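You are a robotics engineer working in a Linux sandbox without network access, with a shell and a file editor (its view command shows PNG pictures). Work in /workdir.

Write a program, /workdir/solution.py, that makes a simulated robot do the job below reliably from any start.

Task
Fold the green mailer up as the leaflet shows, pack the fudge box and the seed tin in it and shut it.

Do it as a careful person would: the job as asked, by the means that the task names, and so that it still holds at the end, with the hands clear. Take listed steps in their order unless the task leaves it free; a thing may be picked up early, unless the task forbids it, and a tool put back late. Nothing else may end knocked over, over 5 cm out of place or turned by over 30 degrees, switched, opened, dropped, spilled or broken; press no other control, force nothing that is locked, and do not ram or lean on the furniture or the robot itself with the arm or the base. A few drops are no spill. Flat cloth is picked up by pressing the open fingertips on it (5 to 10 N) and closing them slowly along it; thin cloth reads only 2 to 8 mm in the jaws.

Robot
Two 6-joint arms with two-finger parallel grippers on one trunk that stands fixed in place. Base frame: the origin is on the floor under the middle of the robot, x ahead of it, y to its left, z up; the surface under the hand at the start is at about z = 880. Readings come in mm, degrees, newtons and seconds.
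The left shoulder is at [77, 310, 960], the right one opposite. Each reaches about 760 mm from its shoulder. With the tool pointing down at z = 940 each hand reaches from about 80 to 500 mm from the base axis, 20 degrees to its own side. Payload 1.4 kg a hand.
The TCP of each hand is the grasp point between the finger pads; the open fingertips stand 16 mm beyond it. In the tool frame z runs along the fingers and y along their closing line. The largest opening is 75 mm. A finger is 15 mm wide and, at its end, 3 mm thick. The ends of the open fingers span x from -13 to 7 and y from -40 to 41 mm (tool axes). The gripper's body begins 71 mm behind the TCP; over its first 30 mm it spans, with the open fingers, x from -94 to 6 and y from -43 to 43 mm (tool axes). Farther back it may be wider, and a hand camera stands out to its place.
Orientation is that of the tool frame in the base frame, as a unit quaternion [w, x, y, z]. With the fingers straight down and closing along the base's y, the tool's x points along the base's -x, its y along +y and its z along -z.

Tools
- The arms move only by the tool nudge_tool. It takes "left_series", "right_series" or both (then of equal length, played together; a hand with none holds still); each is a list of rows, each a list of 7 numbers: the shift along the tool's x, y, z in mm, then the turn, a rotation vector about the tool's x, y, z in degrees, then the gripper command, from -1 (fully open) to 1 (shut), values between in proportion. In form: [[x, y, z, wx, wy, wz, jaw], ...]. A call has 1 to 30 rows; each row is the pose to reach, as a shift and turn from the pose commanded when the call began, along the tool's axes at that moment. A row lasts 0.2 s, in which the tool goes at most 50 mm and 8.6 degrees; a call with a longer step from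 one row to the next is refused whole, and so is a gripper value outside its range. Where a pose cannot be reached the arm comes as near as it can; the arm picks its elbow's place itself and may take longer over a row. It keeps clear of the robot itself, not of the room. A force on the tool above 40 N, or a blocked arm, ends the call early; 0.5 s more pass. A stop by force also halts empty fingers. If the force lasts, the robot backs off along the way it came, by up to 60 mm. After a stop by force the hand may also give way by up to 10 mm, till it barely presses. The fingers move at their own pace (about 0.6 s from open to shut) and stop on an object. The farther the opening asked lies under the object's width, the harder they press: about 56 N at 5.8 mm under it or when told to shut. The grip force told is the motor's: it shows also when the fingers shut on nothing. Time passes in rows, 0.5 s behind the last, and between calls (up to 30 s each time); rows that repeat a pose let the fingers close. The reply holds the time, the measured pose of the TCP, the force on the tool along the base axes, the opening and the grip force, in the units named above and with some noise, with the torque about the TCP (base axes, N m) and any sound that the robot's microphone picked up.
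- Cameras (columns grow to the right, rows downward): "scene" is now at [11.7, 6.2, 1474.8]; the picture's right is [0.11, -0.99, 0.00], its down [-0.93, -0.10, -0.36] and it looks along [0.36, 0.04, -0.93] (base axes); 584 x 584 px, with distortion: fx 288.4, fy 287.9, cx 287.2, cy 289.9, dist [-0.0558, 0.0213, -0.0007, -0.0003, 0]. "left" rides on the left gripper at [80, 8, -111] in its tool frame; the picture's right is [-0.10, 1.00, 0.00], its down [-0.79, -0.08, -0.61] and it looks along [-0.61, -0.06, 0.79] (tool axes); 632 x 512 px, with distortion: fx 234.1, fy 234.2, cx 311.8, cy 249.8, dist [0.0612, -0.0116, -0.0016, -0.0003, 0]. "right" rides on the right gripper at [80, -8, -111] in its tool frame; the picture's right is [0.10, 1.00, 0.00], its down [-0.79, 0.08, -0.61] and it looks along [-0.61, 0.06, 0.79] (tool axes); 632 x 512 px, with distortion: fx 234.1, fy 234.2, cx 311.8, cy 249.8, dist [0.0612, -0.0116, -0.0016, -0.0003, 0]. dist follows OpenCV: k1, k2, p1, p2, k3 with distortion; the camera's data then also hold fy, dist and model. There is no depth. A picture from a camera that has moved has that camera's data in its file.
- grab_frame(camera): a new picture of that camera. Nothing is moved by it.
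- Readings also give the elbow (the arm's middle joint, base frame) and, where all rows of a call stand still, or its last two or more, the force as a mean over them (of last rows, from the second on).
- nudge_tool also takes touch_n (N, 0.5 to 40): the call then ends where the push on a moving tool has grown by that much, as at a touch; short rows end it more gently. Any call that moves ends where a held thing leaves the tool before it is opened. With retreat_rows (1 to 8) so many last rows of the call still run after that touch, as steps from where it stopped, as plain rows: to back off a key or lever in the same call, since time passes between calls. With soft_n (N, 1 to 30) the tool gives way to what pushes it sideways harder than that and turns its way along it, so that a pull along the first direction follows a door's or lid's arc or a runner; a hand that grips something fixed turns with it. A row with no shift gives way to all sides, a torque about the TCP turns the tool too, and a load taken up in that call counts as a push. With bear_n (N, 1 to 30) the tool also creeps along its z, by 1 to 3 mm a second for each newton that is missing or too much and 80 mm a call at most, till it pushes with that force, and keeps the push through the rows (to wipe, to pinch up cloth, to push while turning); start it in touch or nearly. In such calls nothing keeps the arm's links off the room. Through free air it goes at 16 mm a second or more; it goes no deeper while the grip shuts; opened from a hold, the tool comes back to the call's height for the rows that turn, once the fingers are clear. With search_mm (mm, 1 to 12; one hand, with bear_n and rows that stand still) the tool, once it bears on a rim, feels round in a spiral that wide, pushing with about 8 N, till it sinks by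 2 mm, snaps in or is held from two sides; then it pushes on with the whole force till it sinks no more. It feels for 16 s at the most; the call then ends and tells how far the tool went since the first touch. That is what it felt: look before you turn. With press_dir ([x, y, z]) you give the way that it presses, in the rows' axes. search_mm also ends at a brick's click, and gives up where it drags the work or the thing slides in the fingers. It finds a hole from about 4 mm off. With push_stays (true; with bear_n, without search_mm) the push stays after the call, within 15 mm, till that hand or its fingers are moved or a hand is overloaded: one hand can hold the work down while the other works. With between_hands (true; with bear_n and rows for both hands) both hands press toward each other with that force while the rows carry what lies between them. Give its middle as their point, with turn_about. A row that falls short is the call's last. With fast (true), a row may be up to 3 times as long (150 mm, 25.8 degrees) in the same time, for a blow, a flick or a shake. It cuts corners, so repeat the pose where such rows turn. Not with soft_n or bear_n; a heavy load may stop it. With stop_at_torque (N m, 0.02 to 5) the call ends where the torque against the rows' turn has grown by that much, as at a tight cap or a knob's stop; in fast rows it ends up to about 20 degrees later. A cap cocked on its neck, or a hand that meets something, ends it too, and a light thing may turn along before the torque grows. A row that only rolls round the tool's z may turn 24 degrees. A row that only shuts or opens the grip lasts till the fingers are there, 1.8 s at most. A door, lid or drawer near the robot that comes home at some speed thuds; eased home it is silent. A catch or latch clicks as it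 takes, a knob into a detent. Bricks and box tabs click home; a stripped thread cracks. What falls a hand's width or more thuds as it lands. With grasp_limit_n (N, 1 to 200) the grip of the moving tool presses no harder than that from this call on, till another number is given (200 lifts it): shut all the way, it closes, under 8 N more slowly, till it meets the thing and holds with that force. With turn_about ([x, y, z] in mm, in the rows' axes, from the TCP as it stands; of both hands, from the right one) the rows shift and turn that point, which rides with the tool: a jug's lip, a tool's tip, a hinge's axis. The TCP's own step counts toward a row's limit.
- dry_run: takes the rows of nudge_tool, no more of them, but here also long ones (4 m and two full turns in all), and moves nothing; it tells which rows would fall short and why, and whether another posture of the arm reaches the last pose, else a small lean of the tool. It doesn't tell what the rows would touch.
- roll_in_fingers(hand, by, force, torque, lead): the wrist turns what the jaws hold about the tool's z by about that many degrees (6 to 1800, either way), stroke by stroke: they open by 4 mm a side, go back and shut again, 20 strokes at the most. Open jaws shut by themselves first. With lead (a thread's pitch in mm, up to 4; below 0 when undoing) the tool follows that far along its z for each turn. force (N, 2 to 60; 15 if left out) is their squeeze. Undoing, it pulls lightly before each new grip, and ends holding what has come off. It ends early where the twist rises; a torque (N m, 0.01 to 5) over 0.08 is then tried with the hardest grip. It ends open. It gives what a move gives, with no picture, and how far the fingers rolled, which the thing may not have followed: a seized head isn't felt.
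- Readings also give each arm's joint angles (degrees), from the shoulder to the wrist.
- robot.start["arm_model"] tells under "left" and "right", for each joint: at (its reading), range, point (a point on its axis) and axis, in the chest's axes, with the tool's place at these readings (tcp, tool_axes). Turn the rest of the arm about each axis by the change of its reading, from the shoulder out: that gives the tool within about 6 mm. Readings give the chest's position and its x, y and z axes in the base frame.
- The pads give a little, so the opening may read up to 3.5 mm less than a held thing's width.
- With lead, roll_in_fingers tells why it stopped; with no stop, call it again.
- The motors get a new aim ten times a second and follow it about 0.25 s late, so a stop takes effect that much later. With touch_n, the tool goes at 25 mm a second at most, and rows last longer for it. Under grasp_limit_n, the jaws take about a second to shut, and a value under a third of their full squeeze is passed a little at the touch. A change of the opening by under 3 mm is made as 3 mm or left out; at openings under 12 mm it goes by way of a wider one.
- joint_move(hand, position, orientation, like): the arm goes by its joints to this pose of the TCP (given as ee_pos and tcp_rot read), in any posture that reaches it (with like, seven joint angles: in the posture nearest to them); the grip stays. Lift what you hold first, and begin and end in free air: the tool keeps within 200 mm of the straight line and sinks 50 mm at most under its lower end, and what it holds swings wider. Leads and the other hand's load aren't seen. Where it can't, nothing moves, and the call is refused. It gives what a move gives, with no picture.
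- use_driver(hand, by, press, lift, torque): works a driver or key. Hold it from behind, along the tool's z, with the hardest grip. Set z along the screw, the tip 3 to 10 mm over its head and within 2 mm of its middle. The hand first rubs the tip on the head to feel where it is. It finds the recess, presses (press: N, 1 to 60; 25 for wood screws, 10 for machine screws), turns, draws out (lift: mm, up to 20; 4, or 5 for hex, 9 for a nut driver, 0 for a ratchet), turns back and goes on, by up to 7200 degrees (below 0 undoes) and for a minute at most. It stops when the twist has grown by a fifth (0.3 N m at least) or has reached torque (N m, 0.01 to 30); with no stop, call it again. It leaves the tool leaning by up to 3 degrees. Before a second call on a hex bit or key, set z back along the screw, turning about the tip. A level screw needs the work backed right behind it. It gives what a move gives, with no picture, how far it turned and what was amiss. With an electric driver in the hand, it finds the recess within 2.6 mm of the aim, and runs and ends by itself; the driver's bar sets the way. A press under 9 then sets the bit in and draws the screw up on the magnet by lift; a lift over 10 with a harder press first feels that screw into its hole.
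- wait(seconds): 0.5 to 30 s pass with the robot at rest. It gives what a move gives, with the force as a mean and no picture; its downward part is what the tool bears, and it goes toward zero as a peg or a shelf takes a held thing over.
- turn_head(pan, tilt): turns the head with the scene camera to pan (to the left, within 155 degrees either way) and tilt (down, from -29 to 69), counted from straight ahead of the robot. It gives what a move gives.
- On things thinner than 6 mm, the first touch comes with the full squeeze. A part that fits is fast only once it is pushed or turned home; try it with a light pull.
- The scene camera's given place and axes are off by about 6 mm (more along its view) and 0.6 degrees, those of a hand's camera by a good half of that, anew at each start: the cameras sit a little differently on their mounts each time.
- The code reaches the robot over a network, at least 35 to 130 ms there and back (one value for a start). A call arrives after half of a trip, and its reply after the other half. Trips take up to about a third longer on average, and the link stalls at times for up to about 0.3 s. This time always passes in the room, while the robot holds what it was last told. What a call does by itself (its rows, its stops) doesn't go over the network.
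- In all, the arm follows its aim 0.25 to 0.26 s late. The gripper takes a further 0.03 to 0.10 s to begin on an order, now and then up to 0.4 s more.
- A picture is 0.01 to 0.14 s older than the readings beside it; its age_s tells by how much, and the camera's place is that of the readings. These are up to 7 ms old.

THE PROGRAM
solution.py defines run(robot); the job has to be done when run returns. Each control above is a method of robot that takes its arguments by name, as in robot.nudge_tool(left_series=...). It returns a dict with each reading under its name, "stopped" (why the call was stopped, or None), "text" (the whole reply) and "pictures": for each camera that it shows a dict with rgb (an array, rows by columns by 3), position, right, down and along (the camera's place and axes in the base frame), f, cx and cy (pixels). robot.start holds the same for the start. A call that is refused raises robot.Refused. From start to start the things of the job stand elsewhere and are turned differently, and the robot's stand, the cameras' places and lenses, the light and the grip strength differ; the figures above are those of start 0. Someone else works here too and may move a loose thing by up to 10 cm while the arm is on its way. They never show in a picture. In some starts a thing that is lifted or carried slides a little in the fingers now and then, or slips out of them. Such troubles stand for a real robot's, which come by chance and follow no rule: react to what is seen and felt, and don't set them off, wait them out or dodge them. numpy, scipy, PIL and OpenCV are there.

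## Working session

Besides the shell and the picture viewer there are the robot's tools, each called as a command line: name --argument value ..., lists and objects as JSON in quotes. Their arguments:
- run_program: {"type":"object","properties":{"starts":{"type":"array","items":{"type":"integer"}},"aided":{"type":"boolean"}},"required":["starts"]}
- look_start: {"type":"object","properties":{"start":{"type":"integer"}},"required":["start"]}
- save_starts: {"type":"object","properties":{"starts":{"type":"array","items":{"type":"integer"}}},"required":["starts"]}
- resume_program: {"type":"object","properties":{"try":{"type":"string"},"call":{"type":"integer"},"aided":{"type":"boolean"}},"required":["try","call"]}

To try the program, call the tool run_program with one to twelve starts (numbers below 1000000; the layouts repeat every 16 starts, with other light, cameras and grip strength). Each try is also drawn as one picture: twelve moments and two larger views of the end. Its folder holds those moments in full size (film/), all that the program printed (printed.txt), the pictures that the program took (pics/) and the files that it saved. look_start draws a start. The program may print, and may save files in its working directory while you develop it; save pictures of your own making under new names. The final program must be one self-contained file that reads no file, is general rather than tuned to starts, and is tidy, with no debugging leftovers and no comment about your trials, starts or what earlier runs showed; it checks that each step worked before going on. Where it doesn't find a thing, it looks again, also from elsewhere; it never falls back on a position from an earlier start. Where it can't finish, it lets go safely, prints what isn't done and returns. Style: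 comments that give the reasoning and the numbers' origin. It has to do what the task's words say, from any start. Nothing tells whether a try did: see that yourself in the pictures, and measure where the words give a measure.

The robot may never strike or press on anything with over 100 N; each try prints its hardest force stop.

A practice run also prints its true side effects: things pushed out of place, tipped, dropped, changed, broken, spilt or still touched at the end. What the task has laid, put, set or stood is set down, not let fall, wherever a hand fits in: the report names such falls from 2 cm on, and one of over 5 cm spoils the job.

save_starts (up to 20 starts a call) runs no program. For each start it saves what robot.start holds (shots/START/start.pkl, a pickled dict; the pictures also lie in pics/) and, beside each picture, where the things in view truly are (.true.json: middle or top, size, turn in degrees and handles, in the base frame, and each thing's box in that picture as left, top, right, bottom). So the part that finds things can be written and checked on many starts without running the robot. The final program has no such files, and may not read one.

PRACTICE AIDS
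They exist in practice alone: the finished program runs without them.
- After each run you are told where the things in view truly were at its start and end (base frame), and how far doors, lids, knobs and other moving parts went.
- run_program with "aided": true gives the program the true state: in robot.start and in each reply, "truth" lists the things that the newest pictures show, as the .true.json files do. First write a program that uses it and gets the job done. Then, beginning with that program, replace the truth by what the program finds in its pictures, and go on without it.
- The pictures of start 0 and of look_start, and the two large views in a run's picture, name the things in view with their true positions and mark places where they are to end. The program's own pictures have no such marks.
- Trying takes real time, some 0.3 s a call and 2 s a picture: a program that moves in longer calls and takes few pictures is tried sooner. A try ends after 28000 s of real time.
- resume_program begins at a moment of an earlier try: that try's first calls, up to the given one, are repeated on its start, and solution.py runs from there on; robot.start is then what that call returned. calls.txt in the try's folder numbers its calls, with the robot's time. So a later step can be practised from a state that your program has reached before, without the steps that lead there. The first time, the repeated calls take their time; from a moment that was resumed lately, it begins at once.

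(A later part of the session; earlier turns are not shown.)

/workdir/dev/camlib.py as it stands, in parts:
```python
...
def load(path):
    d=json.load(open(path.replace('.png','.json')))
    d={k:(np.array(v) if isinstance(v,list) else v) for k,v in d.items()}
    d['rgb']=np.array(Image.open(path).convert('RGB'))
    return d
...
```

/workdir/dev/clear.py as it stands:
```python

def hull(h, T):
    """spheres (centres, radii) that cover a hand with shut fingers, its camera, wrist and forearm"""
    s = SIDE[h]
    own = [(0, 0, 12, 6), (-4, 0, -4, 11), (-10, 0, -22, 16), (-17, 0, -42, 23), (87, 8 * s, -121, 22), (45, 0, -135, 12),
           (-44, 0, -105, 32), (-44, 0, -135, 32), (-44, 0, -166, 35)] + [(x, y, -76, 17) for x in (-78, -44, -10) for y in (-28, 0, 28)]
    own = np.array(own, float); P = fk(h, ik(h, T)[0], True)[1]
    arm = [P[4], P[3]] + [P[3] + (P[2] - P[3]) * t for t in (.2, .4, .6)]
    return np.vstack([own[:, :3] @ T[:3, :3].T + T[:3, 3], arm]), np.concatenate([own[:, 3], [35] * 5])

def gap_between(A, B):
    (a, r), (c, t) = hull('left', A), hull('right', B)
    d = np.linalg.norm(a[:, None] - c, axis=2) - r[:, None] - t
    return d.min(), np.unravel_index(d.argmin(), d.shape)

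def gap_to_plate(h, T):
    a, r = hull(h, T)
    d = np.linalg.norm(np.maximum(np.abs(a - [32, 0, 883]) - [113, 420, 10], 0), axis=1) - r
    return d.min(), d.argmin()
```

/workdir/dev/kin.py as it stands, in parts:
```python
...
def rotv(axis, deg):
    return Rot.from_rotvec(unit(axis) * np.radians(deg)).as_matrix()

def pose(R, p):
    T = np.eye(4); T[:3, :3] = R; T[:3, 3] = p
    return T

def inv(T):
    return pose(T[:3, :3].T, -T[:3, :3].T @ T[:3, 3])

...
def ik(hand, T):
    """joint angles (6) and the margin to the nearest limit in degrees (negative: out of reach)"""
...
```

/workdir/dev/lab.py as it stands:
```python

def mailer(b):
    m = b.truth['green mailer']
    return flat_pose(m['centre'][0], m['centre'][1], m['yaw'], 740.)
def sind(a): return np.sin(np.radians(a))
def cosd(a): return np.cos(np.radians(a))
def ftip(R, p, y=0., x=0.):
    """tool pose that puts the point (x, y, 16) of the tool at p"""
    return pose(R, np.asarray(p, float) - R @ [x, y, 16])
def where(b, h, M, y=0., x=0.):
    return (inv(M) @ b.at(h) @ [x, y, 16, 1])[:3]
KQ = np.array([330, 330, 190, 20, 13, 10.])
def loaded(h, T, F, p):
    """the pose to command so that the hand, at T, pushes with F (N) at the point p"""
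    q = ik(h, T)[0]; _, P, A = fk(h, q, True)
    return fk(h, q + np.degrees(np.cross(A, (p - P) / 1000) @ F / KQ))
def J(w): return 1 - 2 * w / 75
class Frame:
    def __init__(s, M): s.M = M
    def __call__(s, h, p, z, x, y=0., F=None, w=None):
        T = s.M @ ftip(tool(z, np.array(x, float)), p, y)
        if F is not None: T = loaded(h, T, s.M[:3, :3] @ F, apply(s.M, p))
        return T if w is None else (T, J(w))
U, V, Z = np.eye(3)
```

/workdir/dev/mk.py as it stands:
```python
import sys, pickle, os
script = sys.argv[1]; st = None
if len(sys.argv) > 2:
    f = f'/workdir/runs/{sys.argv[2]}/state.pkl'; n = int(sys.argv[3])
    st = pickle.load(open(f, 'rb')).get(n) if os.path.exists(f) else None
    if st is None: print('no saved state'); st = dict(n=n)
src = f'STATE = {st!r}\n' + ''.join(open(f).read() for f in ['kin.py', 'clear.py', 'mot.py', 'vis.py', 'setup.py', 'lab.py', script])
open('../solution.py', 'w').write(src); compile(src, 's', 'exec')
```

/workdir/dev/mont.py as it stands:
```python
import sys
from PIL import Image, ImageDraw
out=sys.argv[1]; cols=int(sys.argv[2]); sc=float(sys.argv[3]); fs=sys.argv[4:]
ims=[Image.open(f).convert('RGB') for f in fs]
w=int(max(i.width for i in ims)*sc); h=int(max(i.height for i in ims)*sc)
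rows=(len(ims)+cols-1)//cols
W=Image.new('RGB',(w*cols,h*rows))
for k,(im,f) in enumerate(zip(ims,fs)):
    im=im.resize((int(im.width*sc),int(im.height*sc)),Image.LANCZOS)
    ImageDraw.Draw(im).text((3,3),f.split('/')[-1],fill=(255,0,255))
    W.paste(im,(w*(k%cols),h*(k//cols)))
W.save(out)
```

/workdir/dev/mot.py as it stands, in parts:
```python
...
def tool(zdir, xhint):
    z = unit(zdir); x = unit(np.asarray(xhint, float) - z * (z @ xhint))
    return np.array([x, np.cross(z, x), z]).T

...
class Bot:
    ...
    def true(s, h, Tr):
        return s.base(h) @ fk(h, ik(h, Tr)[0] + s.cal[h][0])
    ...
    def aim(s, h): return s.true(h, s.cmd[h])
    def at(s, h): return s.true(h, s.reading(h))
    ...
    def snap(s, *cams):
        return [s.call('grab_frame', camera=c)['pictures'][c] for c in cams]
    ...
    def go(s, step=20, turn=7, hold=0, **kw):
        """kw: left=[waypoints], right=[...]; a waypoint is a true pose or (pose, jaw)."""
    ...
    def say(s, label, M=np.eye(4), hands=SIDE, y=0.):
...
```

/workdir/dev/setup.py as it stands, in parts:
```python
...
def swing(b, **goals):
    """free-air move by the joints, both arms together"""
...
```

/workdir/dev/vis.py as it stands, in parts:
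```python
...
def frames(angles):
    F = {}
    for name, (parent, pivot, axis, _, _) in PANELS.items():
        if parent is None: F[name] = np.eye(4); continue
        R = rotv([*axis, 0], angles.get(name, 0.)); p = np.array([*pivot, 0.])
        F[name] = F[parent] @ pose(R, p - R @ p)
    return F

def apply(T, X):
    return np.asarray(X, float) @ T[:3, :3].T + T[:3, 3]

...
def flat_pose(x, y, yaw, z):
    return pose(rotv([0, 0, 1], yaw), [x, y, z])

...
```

View /workdir/start0/pics/000_scene.png

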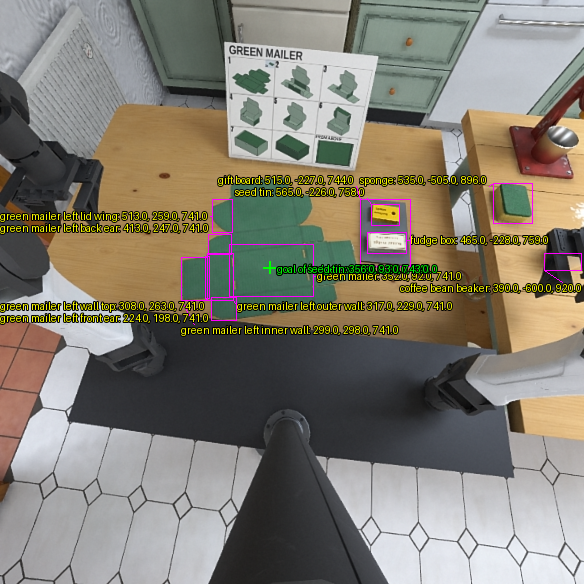

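```bash
cd /workdir/dev; cat > off.py <<'EOF'
# offline helpers: same code as the robot's, printing to the terminal
STATE = None
for f in ['kin.py', 'clear.py', 'mot.py', 'vis.py', 'setup.py', 'lab.py']: exec(open('/workdir/dev/' + f).read())
print = builtins.print
def chk(h, Ts, other=None):
    q = np.array([ik(h, T)[0] for T in Ts]); m = min(ik(h, T)[1] for T in Ts)
    low = min((hull(h, T)[0][2:, 2] - hull(h, T)[1][2:]).min() for T in Ts) - 740
    pl = min(gap_to_plate(h, T)[0] for T in Ts)
    g = None if other is None else min(gap_between(*((T, other) if h == 'left' else (other, T)))[0] for T in Ts)
    return m, low, pl, g, np.abs(np.diff(q, axis=0)).max() if len(q) > 1 else 0
EOF
cat > p1.py <<'EOF'
exec(open('off.py').read())
for M in (flat_pose(341,128,-86,740), flat_pose(380,130,-90,740), flat_pose(380,130,-70,740)):
  R = Frame(M)('right',[30,-68,30],[0,.1,-1],U)
  for sx in (-1,1):
    for phi in (-45,-30,-15,0,15,30,45):
        G = ftip(tool([cosd(phi), sind(phi), 0], sx*V), [-128, 212, 0])
        path = [(5,0),(20,0),(45,0),(70,0),(90,0),(110,-20),(125,-35),(138,-48)]
        Ts = [M @ frames({'back':a,'lid':l,'wing L':25})['wing L'] @ G for a,l in path]
        print(sx, phi, np.round(chk('left', Ts, R)), [int(ik('left',T)[1]) for T in Ts])
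EOF
python3 p1.py
python3 - <<'EOF'
import json,glob
for s in range(16):
    try: t=json.load(open(glob.glob(f'/workdir/shots/{s}/pics/*scene.true.json')[0]))
    except Exception as e: print(s,e); continue
    t = t if isinstance(t,list) else t.get('things',t)
    print(s,[(x['name'][:11],[int(c) for c in x.get('centre',x.get('top'))[:2]],x.get('yaw')) for x in t if x['name'] in('green mailer','gift board','fudge box','seed tin')])
EOF
```

```text
-1 -45 [-115.   -2.  101.   73.   78.] [-115, -81, -23, 28, 46, 42, 38, 34]
-1 -30 [-89.  10. 100.  73.  55.] [-88, -54, 1, 34, 30, 30, 29, 29]
-1 -15 [-54.  21.  93.  73.  60.] [-54, -20, 25, 20, 14, 13, 13, 13]
-1 0 [-62.  15.  38.  73. 360.] [-8, 21, 15, 8, -10, -15, -61, -61]
-1 15 [-83. -18.  68.  73. 304.] [21, 17, 11, -45, -82, -72, -64, -58]
-1 30 [-79. -42.  87.  73. 329.] [25, 23, -22, -74, -79, -71, -66, -62]
-1 45 [-83. -83.  94.  73. 339.] [21, -4, -47, -82, -79, -73, -69, -66]
1 -45 [-75.  19.  93.  73.  48.] [-74, -42, -3, 11, 17, 19, 20, 22]
1 -30 [-42.  22.  73.  73.  65.] [-42, -30, 4, 12, 21, 24, 27, 27]
1 -15 [-25.  23.  67.  73.  45.] [-24, -9, 0, 9, 13, 13, 13, 13]
1 0 [-62.  15.  39.  73. 211.] [-32, -27, -21, -18, -61, -61, -1, 0]
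1 15 [-91. -73.  90.  73. 322.] [-58, -56, -45, -54, -91, -82, -75, -70]
1 30 [ -90. -111.   85.   73.  340.] [-24, -20, -37, -73, -90, -84, -80, -77]
1 45 [ -91. -141.   95.   73.  355.] [-7, -22, -54, -77, -91, -87, -84, -82]
-1 -45 [-150.   -2.  159.   73.   57.] [-150, -117, -46, 18, 45, 45, 45, 45]
-1 -30 [-125.   10.  158.   73.   71.] [-124, -91, -21, 31, 29, 29, 29, 29]
-1 -15 [-91.  21. 146.  73.  58.] [-91, -58, 6, 20, 14, 13, 13, 13]
-1 0 [-62.  15.  75.  73. 203.] [-47, -14, 15, 7, 0, -4, -9, -61]
-1 15 [-88. -18. 127.  73. 351.] [10, 17, 11, -35, -88, -86, -79, -73]
-1 30 [-92. -42. 133.  73. 330.] [25, 22, -11, -62, -91, -84, -80, -76]
-1 45 [-92. -83. 142.  73. 339.] [33, 7, -35, -71, -91, -85, -82, -79]
1 -45 [-111.   19.  147.   73.   74.] [-110, -78, -26, 13, 18, 20, 21, 22]
1 -30 [-79.  22. 131.  73.  49.] [-78, -47, -1, 14, 21, 24, 26, 28]
1 -15 [-41.  23. 126.  73.  60.] [-40, -19, 0, 10, 13, 13, 13, 13]
1 0 [-62.  15.  80.  73. 360.] [-30, -25, -18, -16, -61, -61, -61, -7]
1 15 [-90. -74. 136.  73. 354.] [-61, -59, -47, -43, -81, -89, -88, -83]
1 30 [ -91. -112.  142.   73.  356.] [-26, -22, -25, -62, -82, -88, -91, -88]
1 45 [ -91. -142.  150.   73.   33.] [-8, -9, -42, -66, -80, -86, -89, -91]
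-1 -45 [-98.  -2.  69.  73.  62.] [-97, -63, -3, 41, 39, 34, 30, 26]
-1 -30 [-66.  10.  68.  73.  58.] [-66, -30, 23, 37, 27, 22, 18, 15]
-1 -15 [-25.  21.  66.  73.  52.] [-24, 11, 26, 26, 16, 11, 7, 4]
-1 0 [-46.  15. -20.  73.  53.] [22, 22, 20, 19, -19, -27, -36, -46]
-1 15 [-89. -18.  18.  73. 353.] [24, 24, 17, -34, -79, -88, -89, -83]
-1 30 [-86. -42.  58.  73. 331.] [33, 16, -25, -68, -86, -79, -74, -71]
-1 45 [-82. -77.  77.  73. 339.] [9, -12, -49, -81, -81, -76, -72, -70]
1 -45 [-53.  19.  74.  73.  64.] [-53, -34, -5, -5, -5, -5, -5, -5]
1 -30 [-32.  22.  39.  73.  46.] [-31, -11, -10, -9, -8, -7, -6, -6]
1 -15 [-27.  23.  -3.  73.  44.] [-27, -26, -24, -23, -23, -22, -21, -20]
1 0 [-63.  15.   5.  73. 360.] [-54, -54, -54, -57, -62, -62, -62, -62]
1 15 [-91. -42.  62.  73.  43.] [-34, -34, -33, -50, -77, -83, -87, -90]
1 30 [-91. -95.  55.  73. 357.] [-12, -13, -41, -69, -86, -90, -90, -88]
1 45 [ -92. -133.   69.   73.  358.] [-9, -28, -55, -75, -87, -91, -89, -88]
0 [('green maile', [352, 92], -76.0), ('fudge box', [465, -228], 94.0), ('seed tin', [565, -226], 87.0), ('gift board', [515, -227], 91.0)]
1 [('green maile', [369, 151], -92.0), ('fudge box', [481, -165], -50.0), ('seed tin', [401, -225], -57.0)]
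2 [('green maile', [428, 110], -31.0), ('fudge box', [400, -291], 65.0), ('seed tin', [488, -338], 58.0), ('gift board', [444, -314], 62.0)]
3 [('green maile', [331, 84], -59.0), ('fudge box', [416, -285], 120.0), ('seed tin', [505, -240], 113.0)]
4 [('green maile', [484, 166], -62.0), ('fudge box', [507, -293], 24.0), ('seed tin', [543, -386], 17.0), ('gift board', [525, -340], 21.0)]
5 [('green maile', [310, 138], -79.0), ('fudge box', [300, -295], 153.0), ('seed tin', [350, -209], 146.0)]
6 [('green maile', [430, 118], -112.0), ('fudge box', [493, -295], -76.0), ('seed tin', [395, -315], -83.0), ('gift board', [444, -305], -79.0)]
7 [('green maile', [334, 149], -77.0), ('fudge box', [591, -39], 18.0), ('seed tin', [616, -136], 11.0)]
8 [('green maile', [329, 183], -98.0), ('fudge box', [489, -235], -169.0), ('seed tin', [476, -136], -176.0)]
9 [('green maile', [213, 495], -12.0), ('fudge box', [468, 237], -25.0), ('seed tin', [421, 148], -32.0)]
10 [('green maile', [365, 118], -105.0), ('fudge box', [465, -172], -11.0), ('seed tin', [441, -269], -18.0)]
11 [('green maile', [336, 166], -106.0), ('fudge box', [569, -320], -125.0), ('seed tin', [490, -259], -132.0), ('gift board', [530, -289], -128.0)]
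12 [('green maile', [440, 82], -68.0), ('fudge box', [514, -257], -104.0), ('seed tin', [419, -227], -111.0), ('gift board', [467, -242], -107.0)]
13 [('green maile', [466, 216], -88.0), ('fudge box', [380, -174], 16.0), ('seed tin', [402, -271], 9.0), ('gift board', [391, -222], 13.0)]
14 [('green maile', [367, 2], -93.0), ('fudge box', [516, -264], 18.0), ('seed tin', [542, -361], 11.0)]
15 [('green maile', [346, 95], -83.0), ('fudge box', [601, -256], -129.0), ('seed tin', [527, -189], -136.0)]
```

```bash
cd /workdir; cat runs/018_start0/log.txt; echo; cat runs/015_start0/log.txt | cut -c1-220; python3 -c "
import json,glob
t=json.load(open(glob.glob('/workdir/shots/0/pics/*scene.true.json')[0]))
print(json.dumps(t)[:1500])"
```

```text
[120 151.8] folded r:[ 58.7 -36.1  23. ] d[ 1.3 24.7 -7.9] F[ 2 -9 14] w0.0 M[414, 105, 741] -79.0 0 FW=140.5 LFE=-10.5 RFE=-10.5
[121 153.8] released r:[ 61.4 -95.2  43. ] d[-1.4  0.8  1.8] F[-2  4  0] w0.0 M[415, 104, 741] -79.0 0 FW=78.1 LFE=-0.9 RFE=-0.9
[122 156.6] folded r:[ 58.5 -36.3  22.4] d[ 1.5 24.9 -7.3] F[  3 -10  13] w0.0 M[415, 104, 741] -79.0 0 FW=140.2 LFE=-10.2 RFE=-10.2
[123 162.2] held r:[ 58.5 -36.   22. ] d[ 1.5 24.5 -6.8] F[ 2 -7 12] w0.0 M[415, 104, 741] -79.0 0 FW=141.5 LFE=-13.7 RFE=-13.7
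[124 164.2] released r:[ 61.  -95.8  43.3] d[-1.   1.3  1.5] F[-2  4 -2] w0.0 M[415, 104, 741] -79.0 0 FW=83.5 LFE=-0.8 RFE=-0.8
[126 167.7] opened r:[ 60.8 -81.   50.7] d[-0.8 -2.2  0.6] F[-2  4  0] w0.0 M[415, 104, 741] -79.0 0 FW=67.2 LFE=-0.8 RFE=-0.8
[127 169.1] released r:[ 61.4 -37.   47.8] d[-1.4 -0.5 -0.6] F[ 2 -6  1] w0.0 M[415, 104, 741] -79.0 0 FW=67.2 LFE=-0.8 RFE=-0.8
[128 171.5] opened r:[  60.  -104.2   32.6] d[ 0.  -5.7 -1. ] F[-1  5  0] w0.0 M[415, 104, 741] -79.0 0 FW=35.4 LFE=-0.8 RFE=-0.8
[129 173.3] released r:[ 62.1 -41.3  50.2] d[-2.1 -0.5 -0.8] F[ 2 -4  1] w0.0 M[415, 104, 741] -79.0 0 FW=61.8 LFE=-0.8 RFE=-0.8

[98 102.8] up r:[  24.3 -115.7   33.4] d[-1.8 17.7  2.2] F[ 3 -8 -3] w75.0 M[414, 105, 742] -79.0 0 FW=34.0
[99 103.8] up r:[ 22.1 -99.2  45.2] d[ 1.1  1.  -2. ] F[ 3 -3  0] w74.5 M[414, 105, 741] -79.0 0 FW=12.3
[100 106.0] released r:[  26.  -139.5   15.3] d[-2.  -0.5 -0.3] F[-3  4 -1] w74.5 M[414, 105, 741] -79.0 0 FW=12.3
[101 108.6] waited r:[  26.  -139.6   15.3] d[-2.  -0.4 -0.3] F[-2  4  0] w74.5 M[414, 105, 741] -79.0 0 FW=12.3
[103 111.2] under r:[  34.1 -128.6    1.6] d[-0.1  4.6  0.4] F[ 2 -6  4] w0.0 M[414, 105, 741] -79.0 0 FW=7.4
[104 114.0] fold 70 r:[  34.2 -106.3   43.3] d[-0.2 20.1  6.1] F[  1 -10   2] w0.0 M[414, 105, 741] -79.0 0 FW=48.9
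[105 115.8] back r:[  33.9 -126.1   12.4] d[ 0.1 10.   2.3] F[ 0 -4  4] w0.0 M[414, 105, 741] -79.0 0 FW=16.9
[106 119.6] fold 95 r:[ 34.8 -87.5  54.2] d[-0.8 24.3 -0. ] F[  3 -10   8] w0.0 M[414, 105, 741] -79.0 0 FW=69.0
[107 121.8] back r:[  34.9 -118.7   20.5] d[-0.9  4.1 -1.3] F[1 0 2] w0.0 M[414, 105, 741] -79.0 0 FW=32.0
[108 125.6] fold 120 r:[ 36.8 -56.4  49.4] d[-2.8 15.9 -0.7] F[ 2 -8  2] w0.0 M[414, 105, 741] -79.0 0 FW=99.4
[109 127.8] back r:[  35.6 -103.5   38.8] d[-1.6  1.7 -0. ] F[-3  4 -2] w0.0 M[414, 105, 741] -79.0 0 FW=53.2
   >> ['right hand out of reach, approached as far as the arm can: row 16 (row 16: the arm would meet the other arm; short by 7.0 mm and 2.0 degrees)']
[110 131.6] fold 145 r:[ 37.1 -40.8  43.2] d[0. 0. 0.] F[ 3 -8  4] w0.0 M[414, 104, 741] -79.0 0 FW=119.4
   >> ['right hand out of reach, approached as far as the arm can: row 1 (row 1: the arm would meet the other arm; short by 21.0 mm and 1.0 degrees)']
[111 132.4] back r:[ 37.1 -40.8  43.2] d[0. 0. 0.] F[ 3 -8  3] w0.0 M[414, 104, 741] -79.0 0 FW=119.4
   >> ['right hand out of reach, approached as far as the arm can: row 12 (row 12: the arm would meet the other arm; short by 7.0 mm and 2.0 degrees)']
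[112 135.4] fold 170 r:[ 34.8 -32.4  39.7] d[0. 0. 0.] F[ 2 -6  3] w0.0 M[414, 104, 741] -79.0 0 FW=129.5
   >> ['right hand out of reach, approached as far as the arm can: row 1 (row 1: the arm would meet the other arm; short by 17.0 mm and 1.0 degrees)']
[113 136.2] back r:[ 34.9 -32.3  39.6] d[0. 0. 0.] F[ 1 -7  2] w0.0 M[414, 104, 741] -79.0 0 FW=129.5
[114 139.8] waited r:[ 34.9 -32.2  39.6] d[-0.  -0.1 -0. ] F[ 1 -6  2] w0.0 M[414, 104, 741] -79.0 0 FW=129.8
{"time_s": 0.0, "things": [{"name": "green mailer", "centre": [352.0, 92.0, 741.0], "size": [216.0, 133.0, 3.0], "yaw": -76.0, "tilt": 0, "foot_top_z": [740.0, 743.0], "box": [229, 244, 313, 296]}, {"name": "fudge box", "centre": [465.0, -228.0, 759.0], "size": [105.0, 50.0, 20.0], "yaw": 94.0, "tilt": 0, "foot_top_z": [749.0, 769.0], "box": [367, 232, 406, 253]}, {"name": "green mailer inside", "top": [356.0, 93.0, 743.0], "size": [172.0, 106.0], "yaw": -76.0}, {"name": "seed tin", "centre": [565.0, -226.0, 758.0], "size": [80.0, 52.0, 19.0], "yaw": 87.0, "tilt": 0, "foot_top_z": [749.0, 768.0], "box": [371, 204, 399, 225]}, {"name": "coffee bean beaker", "centre": [390.0, -600.0, 920.0], "size": [72.0, 72.0, 80.0], "yaw": 90.0, "tilt": 0, "foot_top_z": [880.0, 960.0], "box": [544, 253, 581, 270]}, {"name": "sponge", "centre": [535.0, -505.0, 896.0], "corners": [[489.0, -533.0, 883.0], [579.0, -536.0, 883.0], [581.0, -477.0, 883.0], [491.0, -473.0, 897.0]], "top_z": 912.0, "box": [493, 183, 532, 223]}, {"name": "green mailer left inner wall", "centre": [299.0, 298.0, 741.0], "handles": [[293.0, 321.0, 741.0]], "moves": "turns", "axis": [0.97, 0.25, 0.0], "pivot": [307.0, 267.0, 741.0], "now": 0.0, "shut_open": [90.0, 0.0], "box": [181, 257, 207, 300]}, {"name": "green mailer left wall top", "centre": [308.0, 263.0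, 741.0], "moves": "turns", "axis": [0.97, 0.25, 0.0], "pivot": [309.0, 260.0, 741.0], "now": 0.0, "shut_open": [90.0, 0.0], "box": [205, 256, 209, 298]}, {"name": 
```

```bash
cd /workdir/dev; cat >> lab.py <<'EOF'
def about(p, axis, deg):
    R = rotv(axis, deg); p = np.asarray(p, float)
    return pose(R, p - R @ p)
def push(h, T, F):
    return loaded(h, T, np.asarray(F, float), apply(T, [0, 0, 12]))
EOF
cat > e16.py <<'EOF'

def run(robot):
    b = Bot(robot); M = mailer(b); W = Frame(M)
    def fork(a, l, phi, off=0., w=25, u=-122): return M @ frames({'back': a, 'lid': l, 'wing L': w})['wing L'] @ ftip(tool([cosd(phi), sind(phi), 0], -V), [u, 212, off])
    roll = M @ about([108, 0, 0], V, 8) @ inv(M); A = b.at('right')
    entry = M @ ftip(rotv(V, 33) @ tool([cosd(15), sind(15), 0], -V), [-122, 212, 32])
    back = lambda T, d, up=0: pose(np.eye(3), [0, 0, up]) @ T @ pose(np.eye(3), [0, 0, -d])
    swing(b, left=(back(entry, 55, -15), J(40)))
    b.go(right=[roll @ A]); b.say('rolled', M); b.snap('left')
    b.go(left=[entry]); b.say('in', M, ['left'])
    zh = [0, -0.1, -1]
    b.go(right=[A], hold=1); b.go(right=[(A, J(35))], hold=1); b.say('unrolled', M)
    b.go(right=[W('right', [10, -35, 20], zh, U, 17.5), W('right', [10, -35, 1], zh, U, 17.5, F=[0, 0, -22])], left=[(entry, J(30))]); b.say('hold', M)
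    b.snap('left')
    for a, l, phi in ((15, 8, 15), (28, 13, 8), (40, 15, -8), (52, 17, -22), (62, 19, -28)):
        b.go(left=[push('left', fork(a, l, phi, 13), 1.3 * (M[:3, :3] @ [0, -sind(a + l), cosd(a + l)]))], step=30); b.say(f'arc {a}', M, ['left'])
    b.go(left=[(fork(62, 19, -28), 1)], hold=1); b.say('pinched', M, ['left']); b.snap('left')
    for a, l, F in ((80, 10, [0, -2, 0]), (100, -5, [0, -4, -1]), (120, -25, [0, -3, -4]), (138, -45, [0, -2, -6])):
        b.go(left=[push('left', fork(a, l, -28), M[:3, :3] @ F)], step=15); b.say(f'drive {a}', M)
    b.snap('left', 'scene')
EOF
python3 mk.py e16.py 019_start0 128
```

```text
(no output)
```

resume_program --try "019_start0" --call 128 --aided true

```text
start 0: the program crashed; ended at 178 s after 6 calls; force stops 0; side effects: gift box left dust is still touched; picture: runs/020_start0/film.png
truly, at the start (base frame, mm): green mailer middle [352.0, 92.0, 741.0], turned -76.0 degrees; fudge box middle [465.0, -228.0, 759.0], turned 94.0 degrees; green mailer inside top [356.0, 93.0, 743.0], turned -76.0 degrees; seed tin middle [565.0, -226.0, 758.0], turned 87.0 degrees; coffee bean beaker middle [390.0, -600.0, 920.0], turned 90.0 degrees; sponge middle [535.0, -505.0, 896.0]; green mailer left inner wall middle [299.0, 298.0, 741.0], turned to 0.0 degrees (shut 90.0, open 0.0); green mailer left wall top middle [308.0, 263.0, 741.0], turned to 0.0 degrees (shut 90.0, open 0.0); green mailer left outer wall middle [317.0, 229.0, 741.0], turned to 0.0 degrees (shut 90.0, open 0.0); green mailer left back ear middle [413.0, 247.0, 741.0], turned to 0.0 degrees (shut 90.0, open 0.0); green mailer left front ear middle [224.0, 198.0, 741.0], turned to -0.0 degrees (shut 90.0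, open 0.0); green mailer left lid wing middle [513.0, 259.0, 741.0], turned to 0.0 degrees (shut 90.0, open 0.0); gift board middle [515.0, -227.0, 744.0], turned 91.0 degrees
truly, at the end (base frame, mm): green mailer middle [341.0, 126.0, 748.0], turned -87.0 degrees; fudge box middle [465.0, -228.0, 759.0], turned 94.0 degrees; green mailer inside top [345.0, 126.0, 750.0], turned -87.0 degrees; seed tin middle [565.0, -226.0, 758.0], turned 87.0 degrees; green mailer left lid wing middle [532.0, 258.0, 765.0], turned to 2.7 degrees (shut 90.0, open 0.0); green mailer front wall middle [270.0, 121.0, 777.0], turned to 83.4 degrees (shut 90.0, open 0.0); green mailer left back ear middle [431.0, 266.0, 758.0], turned to 0.0 degrees (shut 90.0, open 0.0); green mailer right front ear middle [278.0, -14.0, 771.0], turned to -0.7 degrees (shut 90.0, open 0.0); green mailer lid middle [537.0, 137.0, 760.0], turned to 0.1 degrees (shut 90.0, open 0.0); green mailer right outer wall middle [350.0, -15.0, 745.0], turned to 1.9 degrees (shut 90.0, open 0.0); green mailer tuck flap middle [631.0, 142.0, 766.0], turned to 0.0 degrees (shut 90.0, open 0.0); green mailer left front ear middle [262.0, 256.0, 780.0], turned to -0.8 degrees (shut 90.0, open 0.0); green mailer back wall middle [440.0, 132.0, 754.0], turned to 0.7 degrees (shut 90.0, open 0.0); green mailer left outer wall middle [333.0, 267.0, 753.0], turned to 0.3 degrees (shut 90.0, open 0.0); green mailer right back ear middle [447.0, -3.0, 750.0], turned to 1.2 degrees (shut 90.0, open 0.0); green mailer left wall top middle [331.0, 302.0, 755.0], turned to -0.0 degrees (shut 90.0, open 0.0)
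truly, parts that move: green mailer left inner wall turns from 90 (shut) to 0 (open) degrees: 0 at the start, 0 to 0 on the way, -0 at the end; green mailer left wall top turns from 90 (shut) to 0 (open) degrees: 0 at the start, 0 to 0 on the way, -0 at the end; green mailer left outer wall turns from 90 (shut) to 0 (open) degrees: 0 at the start, 0 to 1.5 on the way, 0.3 at the end; green mailer left back ear turns from 90 (shut) to 0 (open) degrees: 0 at the start, 0 to 0 on the way, 0 at the end; green mailer left front ear turns from 90 (shut) to 0 (open) degrees: -0 at the start, -0.8 to -0 on the way, -0.8 at the end; green mailer left lid wing turns from 90 (shut) to 0 (open) degrees: 0 at the start, 0 to 2.9 on the way, 2.7 at the end; green mailer right front ear turns from 90 (shut) to 0 (open) degrees: -0.8 at the start, -0.8 to -0.7 on the way, -0.7 at the end; green mailer front wall turns from 90 (shut) to 0 (open) degrees: 83.5 at the start, 82.9 to 88.8 on the way, 83.4 at the end
Traceback (most recent call last):
  File "solution.py", line 464, in run
    b.go(right=[W('right', [10, -35, 20], zh, U, 17.5), W('right', [10, -35, 1], zh, U, 17.5, F=[0, 0, -22])], left=[(entry, J(30))]); b.say('hold', M)
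    ~~~~^^^^^^^^^^^^^^^^^^^^^^^^^^^^^^^^^^^^^^^^^^^^^^^^^^^^^^^^^^^^^^^^^^^^^^^^^^^^^^^^^^^^^^^^^^^^^^^^^^^^^^^^^^^^^^^^^^^^^^^^^^^^^
  File "solution.py", line 173, in go
    ser += [(s.told(h, between(A, B, (i + 1) / n)), j) for i in range(n)]; A = B
             ~~~~~~^^^^^^^^^^^^^^^^^^^^^^^^^^^^^^^
  File "solution.py", line 129, in told
    if m < -1: raise ValueError(f'out of reach {h} {q} {m}')
               ^^^^^^^^^^^^^^^^^^^^^^^^^^^^^^^^^^^^^^^^^^^^^
ValueError: out of reach right [ 58.6  84.1  13.8  85.6  84.3 -35.6] -10.18238704001366
```

```bash
cd /workdir/runs; cat $(ls -d 0* | tail -1)/log.txt
```

```text
[130 173.7] rolled l:[-166.5  196.6   43.9] d[-0.1  1.2  2.1] F[ 2 -3  1] w40.0 r:[ 36.6 -68.3  41.1] d[-3.1 -1.3  0. ] F[-7  1  3] w2.0 M[341, 123, 756] -86.0 5 BW=-0.3 FW=83.0 LFE=-0.8 RFE=-0.8 ROW=2.1 RWT=3.3
[132 175.1] in l:[-120.7  211.1   31.8] d[-1.3  0.9  0.2] F[-1  2  1] w40.0 M[341, 123, 756] -86.0 5 BW=-0.3 FW=82.9 LFE=-0.8 RFE=-0.8 ROW=2.0 RWT=3.3
[134 177.8] unrolled l:[-120.9  211.3   31.3] d[-1.1  0.7  0.7] F[-1  1  1] w40.0 r:[ 29.1 -68.8  32.2] d[-0.6 -0.8 -1.8] F[0 0 0] w35.0 M[341, 126, 748] -87.0 3 BW=0.7 FW=83.4 LFE=-0.8 LLW=2.7 LOW=0.3 RFE=-0.7 RIW=0.6 ROW=1.9 RWT=1.1
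```

```bash
cd /workdir/dev; cat > e17.py <<'EOF'

def run(robot):
    b = Bot(robot); M = mailer(b); W = Frame(M)
    def fork(a, l, phi, off=0., w=25, u=-122): return M @ frames({'back': a, 'lid': l, 'wing L': w})['wing L'] @ ftip(tool([cosd(phi), sind(phi), 0], -V), [u, 212, off])
    zh = [-0.35, -0.08, -1]
    b.go(right=[W('right', [20, -35, 20], zh, U, 17.5), W('right', [20, -35, 1], zh, U, 17.5, F=[0, 0, -22])], left=[(b.aim('left'), J(30))]); b.say('hold', M)
    b.snap('left')
    for a, l, phi in ((15, 8, 15), (28, 13, 8), (40, 15, -8), (52, 17, -22), (62, 19, -28)):
        b.go(left=[push('left', fork(a, l, phi, 13), 1.3 * (M[:3, :3] @ [0, -sind(a + l), cosd(a + l)]))], step=30); b.say(f'arc {a}', M, ['left'])
    b.go(left=[(fork(62, 19, -28), 1)], hold=1); b.say('pinched', M, ['left']); b.snap('left')
    for a, l, F in ((80, 10, [0, -2, 0]), (100, -5, [0, -4, -1]), (120, -25, [0, -3, -4]), (138, -45, [0, -2, -6])):
        b.go(left=[push('left', fork(a, l, -28), M[:3, :3] @ F)], step=15); b.say(f'drive {a}', M)
    b.snap('left', 'scene')
EOF
python3 mk.py e17.py 020_start0 134
```

```text
(no output)
```

resume_program --try "020_start0" --call 134 --aided true

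```text
start 0: the program ran to its end; ended at 192 s after 15 calls; force stops 0; side effects: gift box is still touched; gift box front is still touched; picture: runs/021_start0/film.png
truly, at the start (base frame, mm): green mailer middle [352.0, 92.0, 741.0], turned -76.0 degrees; fudge box middle [465.0, -228.0, 759.0], turned 94.0 degrees; green mailer inside top [356.0, 93.0, 743.0], turned -76.0 degrees; seed tin middle [565.0, -226.0, 758.0], turned 87.0 degrees; coffee bean beaker middle [390.0, -600.0, 920.0], turned 90.0 degrees; sponge middle [535.0, -505.0, 896.0]; green mailer left inner wall middle [299.0, 298.0, 741.0], turned to 0.0 degrees (shut 90.0, open 0.0); green mailer left wall top middle [308.0, 263.0, 741.0], turned to 0.0 degrees (shut 90.0, open 0.0); green mailer left outer wall middle [317.0, 229.0, 741.0], turned to 0.0 degrees (shut 90.0, open 0.0); green mailer left back ear middle [413.0, 247.0, 741.0], turned to 0.0 degrees (shut 90.0, open 0.0); green mailer left front ear middle [224.0, 198.0, 741.0], turned to -0.0 degrees (shut 90.0, open 0.0); green mailer left lid wing middle [513.0, 259.0, 741.0], turned to 0.0 degrees (shut 90.0, open 0.0); gift board middle [515.0, -227.0, 744.0], turned 91.0 degrees
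truly, at the end (base frame, mm): green mailer middle [379.0, 114.0, 741.0], turned -89.0 degrees; fudge box middle [465.0, -228.0, 759.0], turned 94.0 degrees; green mailer inside top [383.0, 114.0, 743.0], turned -89.0 degrees; seed tin middle [565.0, -226.0, 758.0], turned 87.0 degrees; green mailer front wall middle [310.0, 113.0, 774.0], turned to 85.8 degrees (shut 90.0, open 0.0); green mailer left front ear middle [308.0, 248.0, 773.0], turned to -0.8 degrees (shut 90.0, open 0.0); green mailer right front ear middle [312.0, -22.0, 773.0], turned to -0.7 degrees (shut 90.0, open 0.0); green mailer right outer wall middle [382.0, -27.0, 742.0], turned to 0.0 degrees (shut 90.0, open 0.0); green mailer left outer wall middle [377.0, 255.0, 741.0], turned to -0.0 degrees (shut 90.0, open 0.0); green mailer left wall top middle [377.0, 291.0, 742.0], turned to 0.1 degrees (shut 90.0, open 0.0); green mailer left inner wall middle [376.0, 326.0, 742.0], turned to 0.1 degrees (shut 90.0, open 0.0); green mailer back wall middle [478.0, 115.0, 742.0], turned to 0.0 degrees (shut 90.0, open 0.0); green mailer right wall top middle [382.0, -63.0, 742.0], turned to 0.9 degrees (shut 90.0, open 0.0); green mailer right back ear middle [479.0, -19.0, 742.0], turned to 1.2 degrees (shut 90.0, open 0.0); green mailer left back ear middle [475.0, 250.0, 742.0], turned to 0.1 degrees (shut 90.0, open 0.0); green mailer right inner wall middle [383.0, -98.0, 742.0], turned to 0.5 degrees (shut 90.0, open 0.0)
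truly, parts that move: green mailer left inner wall turns from 90 (shut) to 0 (open) degrees: 0 at the start, 0 to 0.1 on the way, 0.1 at the end; green mailer left wall top turns from 90 (shut) to 0 (open) degrees: 0 at the start, 0 to 0.1 on the way, 0.1 at the end; green mailer left outer wall turns from 90 (shut) to 0 (open) degrees: 0 at the start, 0 to 1.5 on the way, -0 at the end; green mailer left back ear turns from 90 (shut) to 0 (open) degrees: 0 at the start, 0 to 0.1 on the way, 0.1 at the end; green mailer left front ear turns from 90 (shut) to 0 (open) degrees: -0 at the start, -0.8 to -0 on the way, -0.8 at the end; green mailer left lid wing turns from 90 (shut) to 0 (open) degrees: 0 at the start, 0 to 2.9 on the way, 0.9 at the end; green mailer right front ear turns from 90 (shut) to 0 (open) degrees: -0.8 at the start, -0.8 to -0.7 on the way, -0.7 at the end; green mailer front wall turns from 90 (shut) to 0 (open) degrees: 83.5 at the start, 82.9 to 88.8 on the way, 85.8 at the end
```

```bash
cd /workdir/runs; cat $(ls -d 0* | tail -1)/log.txt
```

```text
[135 179.8] hold l:[-126.6  209.7   31.2] d[-1.1  0.2  0.8] F[ 1 -4  1] w29.9 r:[ 35.3 -20.1  -5.4] d[  7.2  -0.4 -16.4] F[ 2 -4 28] w34.7 M[379, 114, 741] -89.0 0 FW=85.9 LFE=-0.8 LLW=0.9 RFE=-0.7 RWT=0.9
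[137 181.3] arc 15 l:[-112.6  193.4   68.6] d[-0.3  0.   3.2] F[-1  2  0] w29.9 M[379, 114, 741] -89.0 0 FW=85.9 LFE=-0.8 LLW=0.9 RFE=-0.7 RWT=0.9
[138 182.6] arc 28 l:[-112.   167.5  100.1] d[-0.7  0.6  2.6] F[ 1 -1 -1] w29.9 M[379, 114, 741] -89.0 0 FW=85.9 LFE=-0.8 LLW=0.9 RBE=1.2 RFE=-0.7 RWT=0.9
[139 183.8] arc 40 l:[-112.1  141.7  120.5] d[-0.6  0.6  1.6] F[ 0  0 -2] w29.9 M[379, 114, 741] -89.0 0 FW=85.8 LFE=-0.8 LLW=0.9 RBE=1.2 RFE=-0.7 RWT=0.9
[140 185.0] arc 52 l:[-112.4  112.9  134.1] d[-0.5 -1.1  0.6] F[-1  2 -1] w29.9 M[379, 114, 741] -89.0 0 FW=85.8 LFE=-0.8 LLW=0.9 RBE=1.2 RFE=-0.7 RWT=0.9
[141 186.0] arc 62 l:[-112.    83.4  139. ] d[-1.   0.9  0.8] F[-2  3  0] w29.9 M[379, 114, 741] -89.0 0 FW=85.8 LFE=-0.8 RBE=1.2 RFE=-0.7 RIW=0.5 RWT=0.9
[142 187.0] pinched l:[-118.9   99.2  139.4] d[-0.8  0.1 -0.9] F[ 2 -3  0] w0.0 M[379, 114, 741] -89.0 0 FW=85.8 LFE=-0.8 RBE=1.2 RFE=-0.7 RIW=0.5 RWT=0.9
[144 188.3] drive 80 l:[-118.1   61.9  140.7] d[0.2 0.3 2.1] F[-1  3 -1] w0.0 r:[ 35.6 -20.2  -5.5] d[  7.   -0.4 -16.2] F[ 2 -3 29] w34.7 M[379, 114, 741] -89.0 0 FW=85.8 LFE=-0.8 RBE=1.2 RFE=-0.7 RIW=0.5 RWT=0.9
[145 189.5] drive 100 l:[-116.7   26.1  135.6] d[-0.1  1.   2.4] F[-2  3 -1] w0.0 r:[ 35.6 -20.2  -5.5] d[  7.   -0.4 -16.2] F[ 1 -4 29] w34.7 M[379, 114, 741] -89.0 0 FW=85.8 LFE=-0.8 RBE=1.2 RFE=-0.7 RIW=0.5 RWT=0.9
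[146 190.5] drive 120 l:[-119.     5.7  124.7] d[-1.8 -0.3  0.6] F[-2  2 -1] w0.0 r:[ 35.6 -20.2  -5.5] d[  7.   -0.4 -16.2] F[ 2 -3 28] w34.7 M[379, 114, 741] -89.0 0 FW=85.8 LFE=-0.8 RBE=1.2 RFE=-0.7 RIW=0.5 RWT=0.9
[147 191.5] drive 138 l:[-122.9   -6.2  111.4] d[-1.2 -1.  -0.9] F[0 0 2] w0.0 r:[ 35.6 -20.2  -5.5] d[  7.   -0.4 -16.2] F[ 2 -3 29] w34.7 M[379, 114, 741] -89.0 0 FW=85.8 LFE=-0.8 RBE=1.2 RFE=-0.7 RIW=0.5 RWT=0.9
```

```bash
cd /workdir/dev; sed -i 's/zh, U, 17.5/zh, U, -17.5/g' e17.py; python3 mk.py e17.py 020_start0 134
```

```text
(no output)
```

resume_program --try "020_start0" --call 134 --aided true

```text
start 0: the program ran to its end; ended at 192 s after 15 calls; force stops 0; side effects: gift box is still touched; gift box left dust is still touched; gift box flap is still touched; picture: runs/022_start0/film.png
truly, at the start (base frame, mm): green mailer middle [352.0, 92.0, 741.0], turned -76.0 degrees; fudge box middle [465.0, -228.0, 759.0], turned 94.0 degrees; green mailer inside top [356.0, 93.0, 743.0], turned -76.0 degrees; seed tin middle [565.0, -226.0, 758.0], turned 87.0 degrees; coffee bean beaker middle [390.0, -600.0, 920.0], turned 90.0 degrees; sponge middle [535.0, -505.0, 896.0]; green mailer left inner wall middle [299.0, 298.0, 741.0], turned to 0.0 degrees (shut 90.0, open 0.0); green mailer left wall top middle [308.0, 263.0, 741.0], turned to 0.0 degrees (shut 90.0, open 0.0); green mailer left outer wall middle [317.0, 229.0, 741.0], turned to 0.0 degrees (shut 90.0, open 0.0); green mailer left back ear middle [413.0, 247.0, 741.0], turned to 0.0 degrees (shut 90.0, open 0.0); green mailer left front ear middle [224.0, 198.0, 741.0], turned to -0.0 degrees (shut 90.0, open 0.0); green mailer left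 lid wing middle [513.0, 259.0, 741.0], turned to 0.0 degrees (shut 90.0, open 0.0); gift board middle [515.0, -227.0, 744.0], turned 91.0 degrees
truly, at the end (base frame, mm): green mailer middle [347.0, 118.0, 741.0], turned -86.0 degrees; fudge box middle [465.0, -228.0, 759.0], turned 94.0 degrees; green mailer inside top [351.0, 118.0, 743.0], turned -86.0 degrees; seed tin middle [565.0, -226.0, 758.0], turned 87.0 degrees; green mailer front wall middle [277.0, 114.0, 774.0], turned to 83.3 degrees (shut 90.0, open 0.0); green mailer left lid wing middle [371.0, 239.0, 868.0], turned to 26.0 degrees (shut 90.0, open 0.0); green mailer right front ear middle [285.0, -21.0, 772.0], turned to -0.7 degrees (shut 90.0, open 0.0); green mailer left back ear middle [399.0, 256.0, 772.0], turned to 0.0 degrees (shut 90.0, open 0.0); green mailer back wall middle [407.0, 122.0, 774.0], turned to 100.4 degrees (shut 90.0, open 0.0); green mailer right outer wall middle [356.0, -23.0, 742.0], turned to 0.5 degrees (shut 90.0, open 0.0); green mailer left front ear middle [268.0, 248.0, 772.0], turned to -0.8 degrees (shut 90.0, open 0.0); green mailer left outer wall middle [338.0, 259.0, 742.0], turned to 0.3 degrees (shut 90.0, open 0.0); green mailer left wall top middle [336.0, 295.0, 742.0], turned to -0.0 degrees (shut 90.0, open 0.0); green mailer left inner wall middle [334.0, 330.0, 742.0], turned to -0.0 degrees (shut 90.0, open 0.0); green mailer lid middle [389.0, 121.0, 869.0], turned to 0.8 degrees (shut 90.0, open 0.0); green mailer right wall top middle [358.0, -58.0, 742.0], turned to 1.1 degrees (shut 90.0, open 0.0)
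truly, parts that move: green mailer left inner wall turns from 90 (shut) to 0 (open) degrees: 0 at the start, 0 to 0 on the way, -0 at the end; green mailer left wall top turns from 90 (shut) to 0 (open) degrees: 0 at the start, 0 to 0 on the way, -0 at the end; green mailer left outer wall turns from 90 (shut) to 0 (open) degrees: 0 at the start, 0 to 0.4 on the way, 0.3 at the end; green mailer left back ear turns from 90 (shut) to 0 (open) degrees: 0 at the start, 0 to 0 on the way, 0 at the end; green mailer left front ear turns from 90 (shut) to 0 (open) degrees: -0 at the start, -0.8 to -0 on the way, -0.8 at the end; green mailer left lid wing turns from 90 (shut) to 0 (open) degrees: 0 at the start, 0 to 38.8 on the way, 26 at the end; green mailer front wall turns from 90 (shut) to 0 (open) degrees: 83.4 at the start, 83.3 to 83.4 on the way, 83.3 at the end; green mailer right front ear turns from 90 (shut) to 0 (open) degrees: -0.7 at the start, -0.7 to -0.7 on the way, -0.7 at the end
```

```bash
cd /workdir/runs; cat $(ls -d 0* | tail -1)/log.txt
```

```text
[135 179.8] hold l:[-126.9  209.6   30.7] d[-0.8  0.3  1.3] F[ 1 -4  1] w30.1 r:[ 34.8 -59.9  -3.2] d[  9.4  -6.8 -14.6] F[ 2 -3 27] w34.7 M[349, 118, 741] -87.0 0 BW=6.5 FW=83.4 LFE=-0.8 LLW=9.8 LOW=0.3 L=2.5 RBE=1.2 RFE=-0.7 ROW=0.7
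[137 181.3] arc 15 l:[-116.2  196.9   62.9] d[ 3.3 -3.4  8.9] F[-4  6 -5] w30.3 M[349, 118, 742] -87.0 0 BW=10.9 FW=83.4 LFE=-0.8 LLW=27.2 LOW=0.3 L=6.1 RBE=1.2 RFE=-0.7 ROW=0.7
[138 182.5] arc 28 l:[-116.4  173.1   93.5] d[ 3.7 -5.   9.1] F[-1  5 -5] w30.3 M[349, 118, 742] -87.0 0 BW=24.6 FW=83.4 LFE=-0.8 LLW=29.7 LOW=0.3 L=9.4 RBE=1.2 RFE=-0.7 ROW=0.7
[139 183.7] arc 40 l:[-117.2  146.   115. ] d[ 4.4 -3.7  7.1] F[ 0  0 -3] w30.3 M[349, 118, 742] -87.0 0 BW=38.7 FW=83.4 LFE=-0.8 LLW=32.5 LOW=0.3 L=9.4 RBE=1.2 RFE=-0.7 ROW=0.7
[140 184.9] arc 52 l:[-117.4  116.7  129.6] d[ 4.5 -5.   5.2] F[-2  4 -2] w30.3 M[349, 118, 742] -87.0 0 BW=51.5 FW=83.4 LFE=-0.8 LLW=36.9 LOW=0.3 L=9.3 RBE=1.2 RFE=-0.7 ROW=0.7
[141 185.9] arc 62 l:[-117.5   88.8  136.1] d[ 4.5 -4.5  3.7] F[-3  5 -1] w30.3 M[349, 118, 742] -87.0 0 BW=63.3 FW=83.4 LFE=-0.8 LLW=38.8 LOW=0.3 L=8.9 RFE=-0.7 ROW=0.7
[142 186.9] pinched l:[-123.2   98.4  134.6] d[3.5 0.9 3.9] F[ 3 -4  0] w2.0 M[352, 115, 742] -89.0 0 BW=70.3 FW=83.3 LFE=-0.8 LLW=27.3 LOW=0.3 L=10.2 RFE=-0.7 ROW=0.5
[144 188.2] drive 80 l:[-123.    68.1  139.2] d[ 5.1 -5.9  3.6] F[-1  7 -3] w2.0 r:[ 35.4 -58.6  -3. ] d[  8.8  -8.1 -14.8] F[ 2 -1 29] w34.7 M[352, 115, 743] -89.0 1 BW=85.4 FW=83.3 LFE=-0.8 LLW=28.6 LOW=0.3 L=2.6 RFE=-0.7 ROW=0.5 RWT=1.1
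[145 189.4] drive 100 l:[-126.8   40.1  135.9] d[ 10.  -13.    2.1] F[-4  6  1] w2.2 r:[ 34.6 -61.1  -2.6] d[  9.6  -5.6 -15.2] F[ 2 -2 29] w34.7 M[348, 117, 743] -87.0 1 BW=95.6 FW=83.3 LFE=-0.8 LLW=28.0 LOW=0.4 L=-1.6 RFE=-0.7 ROW=0.5 RWT=1.1
[146 190.4] drive 120 l:[-128.5   24.8  129.8] d[  7.7 -19.4  -4.5] F[-4  7 -1] w2.2 r:[ 34.3 -61.7  -3.1] d[  9.9  -5.1 -14.7] F[ 2 -1 30] w34.7 M[347, 118, 741] -86.0 0 BW=103.1 FW=83.3 LFE=-0.8 LLW=26.6 LOW=0.3 L=-4.5 RBE=1.2 RFE=-0.7 ROW=0.5
   >> ['the right forearm leant on something, up to 6 N']
[147 191.4] drive 138 l:[-128.8   24.1  127.3] d[  4.7 -31.4 -16.8] F[ 0  6 12] w2.2 r:[ 34.4 -61.1  -3.2] d[  9.9  -5.7 -14.6] F[ 2 -2 27] w34.9 M[347, 118, 741] -86.0 0 BW=100.4 FW=83.3 LFE=-0.8 LLW=26.0 LOW=0.3 L=0.8 RFE=-0.7 ROW=0.5 RWT=1.1
```

```bash
cd /workdir; ls runs/022_start0/film runs/022_start0/pics | tr '\n' ' '; python3 dev/mont.py v/a.png 2 1.0 $(ls runs/022_start0/pics/*.png | tail -4)
```

```text
runs/022_start0/film: 00_176s.png 01_176s.png 02_186s.png 03_186s.png 04_186s.png 05_186s.png 06_192s.png 07_192s.png 08_192s.png 09_192s.png 10_192s.png 11_192s.png  runs/022_start0/pics: 176_left.json 176_left.png 184_left.json 184_left.png 189_left.json 189_left.png 190_scene.json 190_scene.png 
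```

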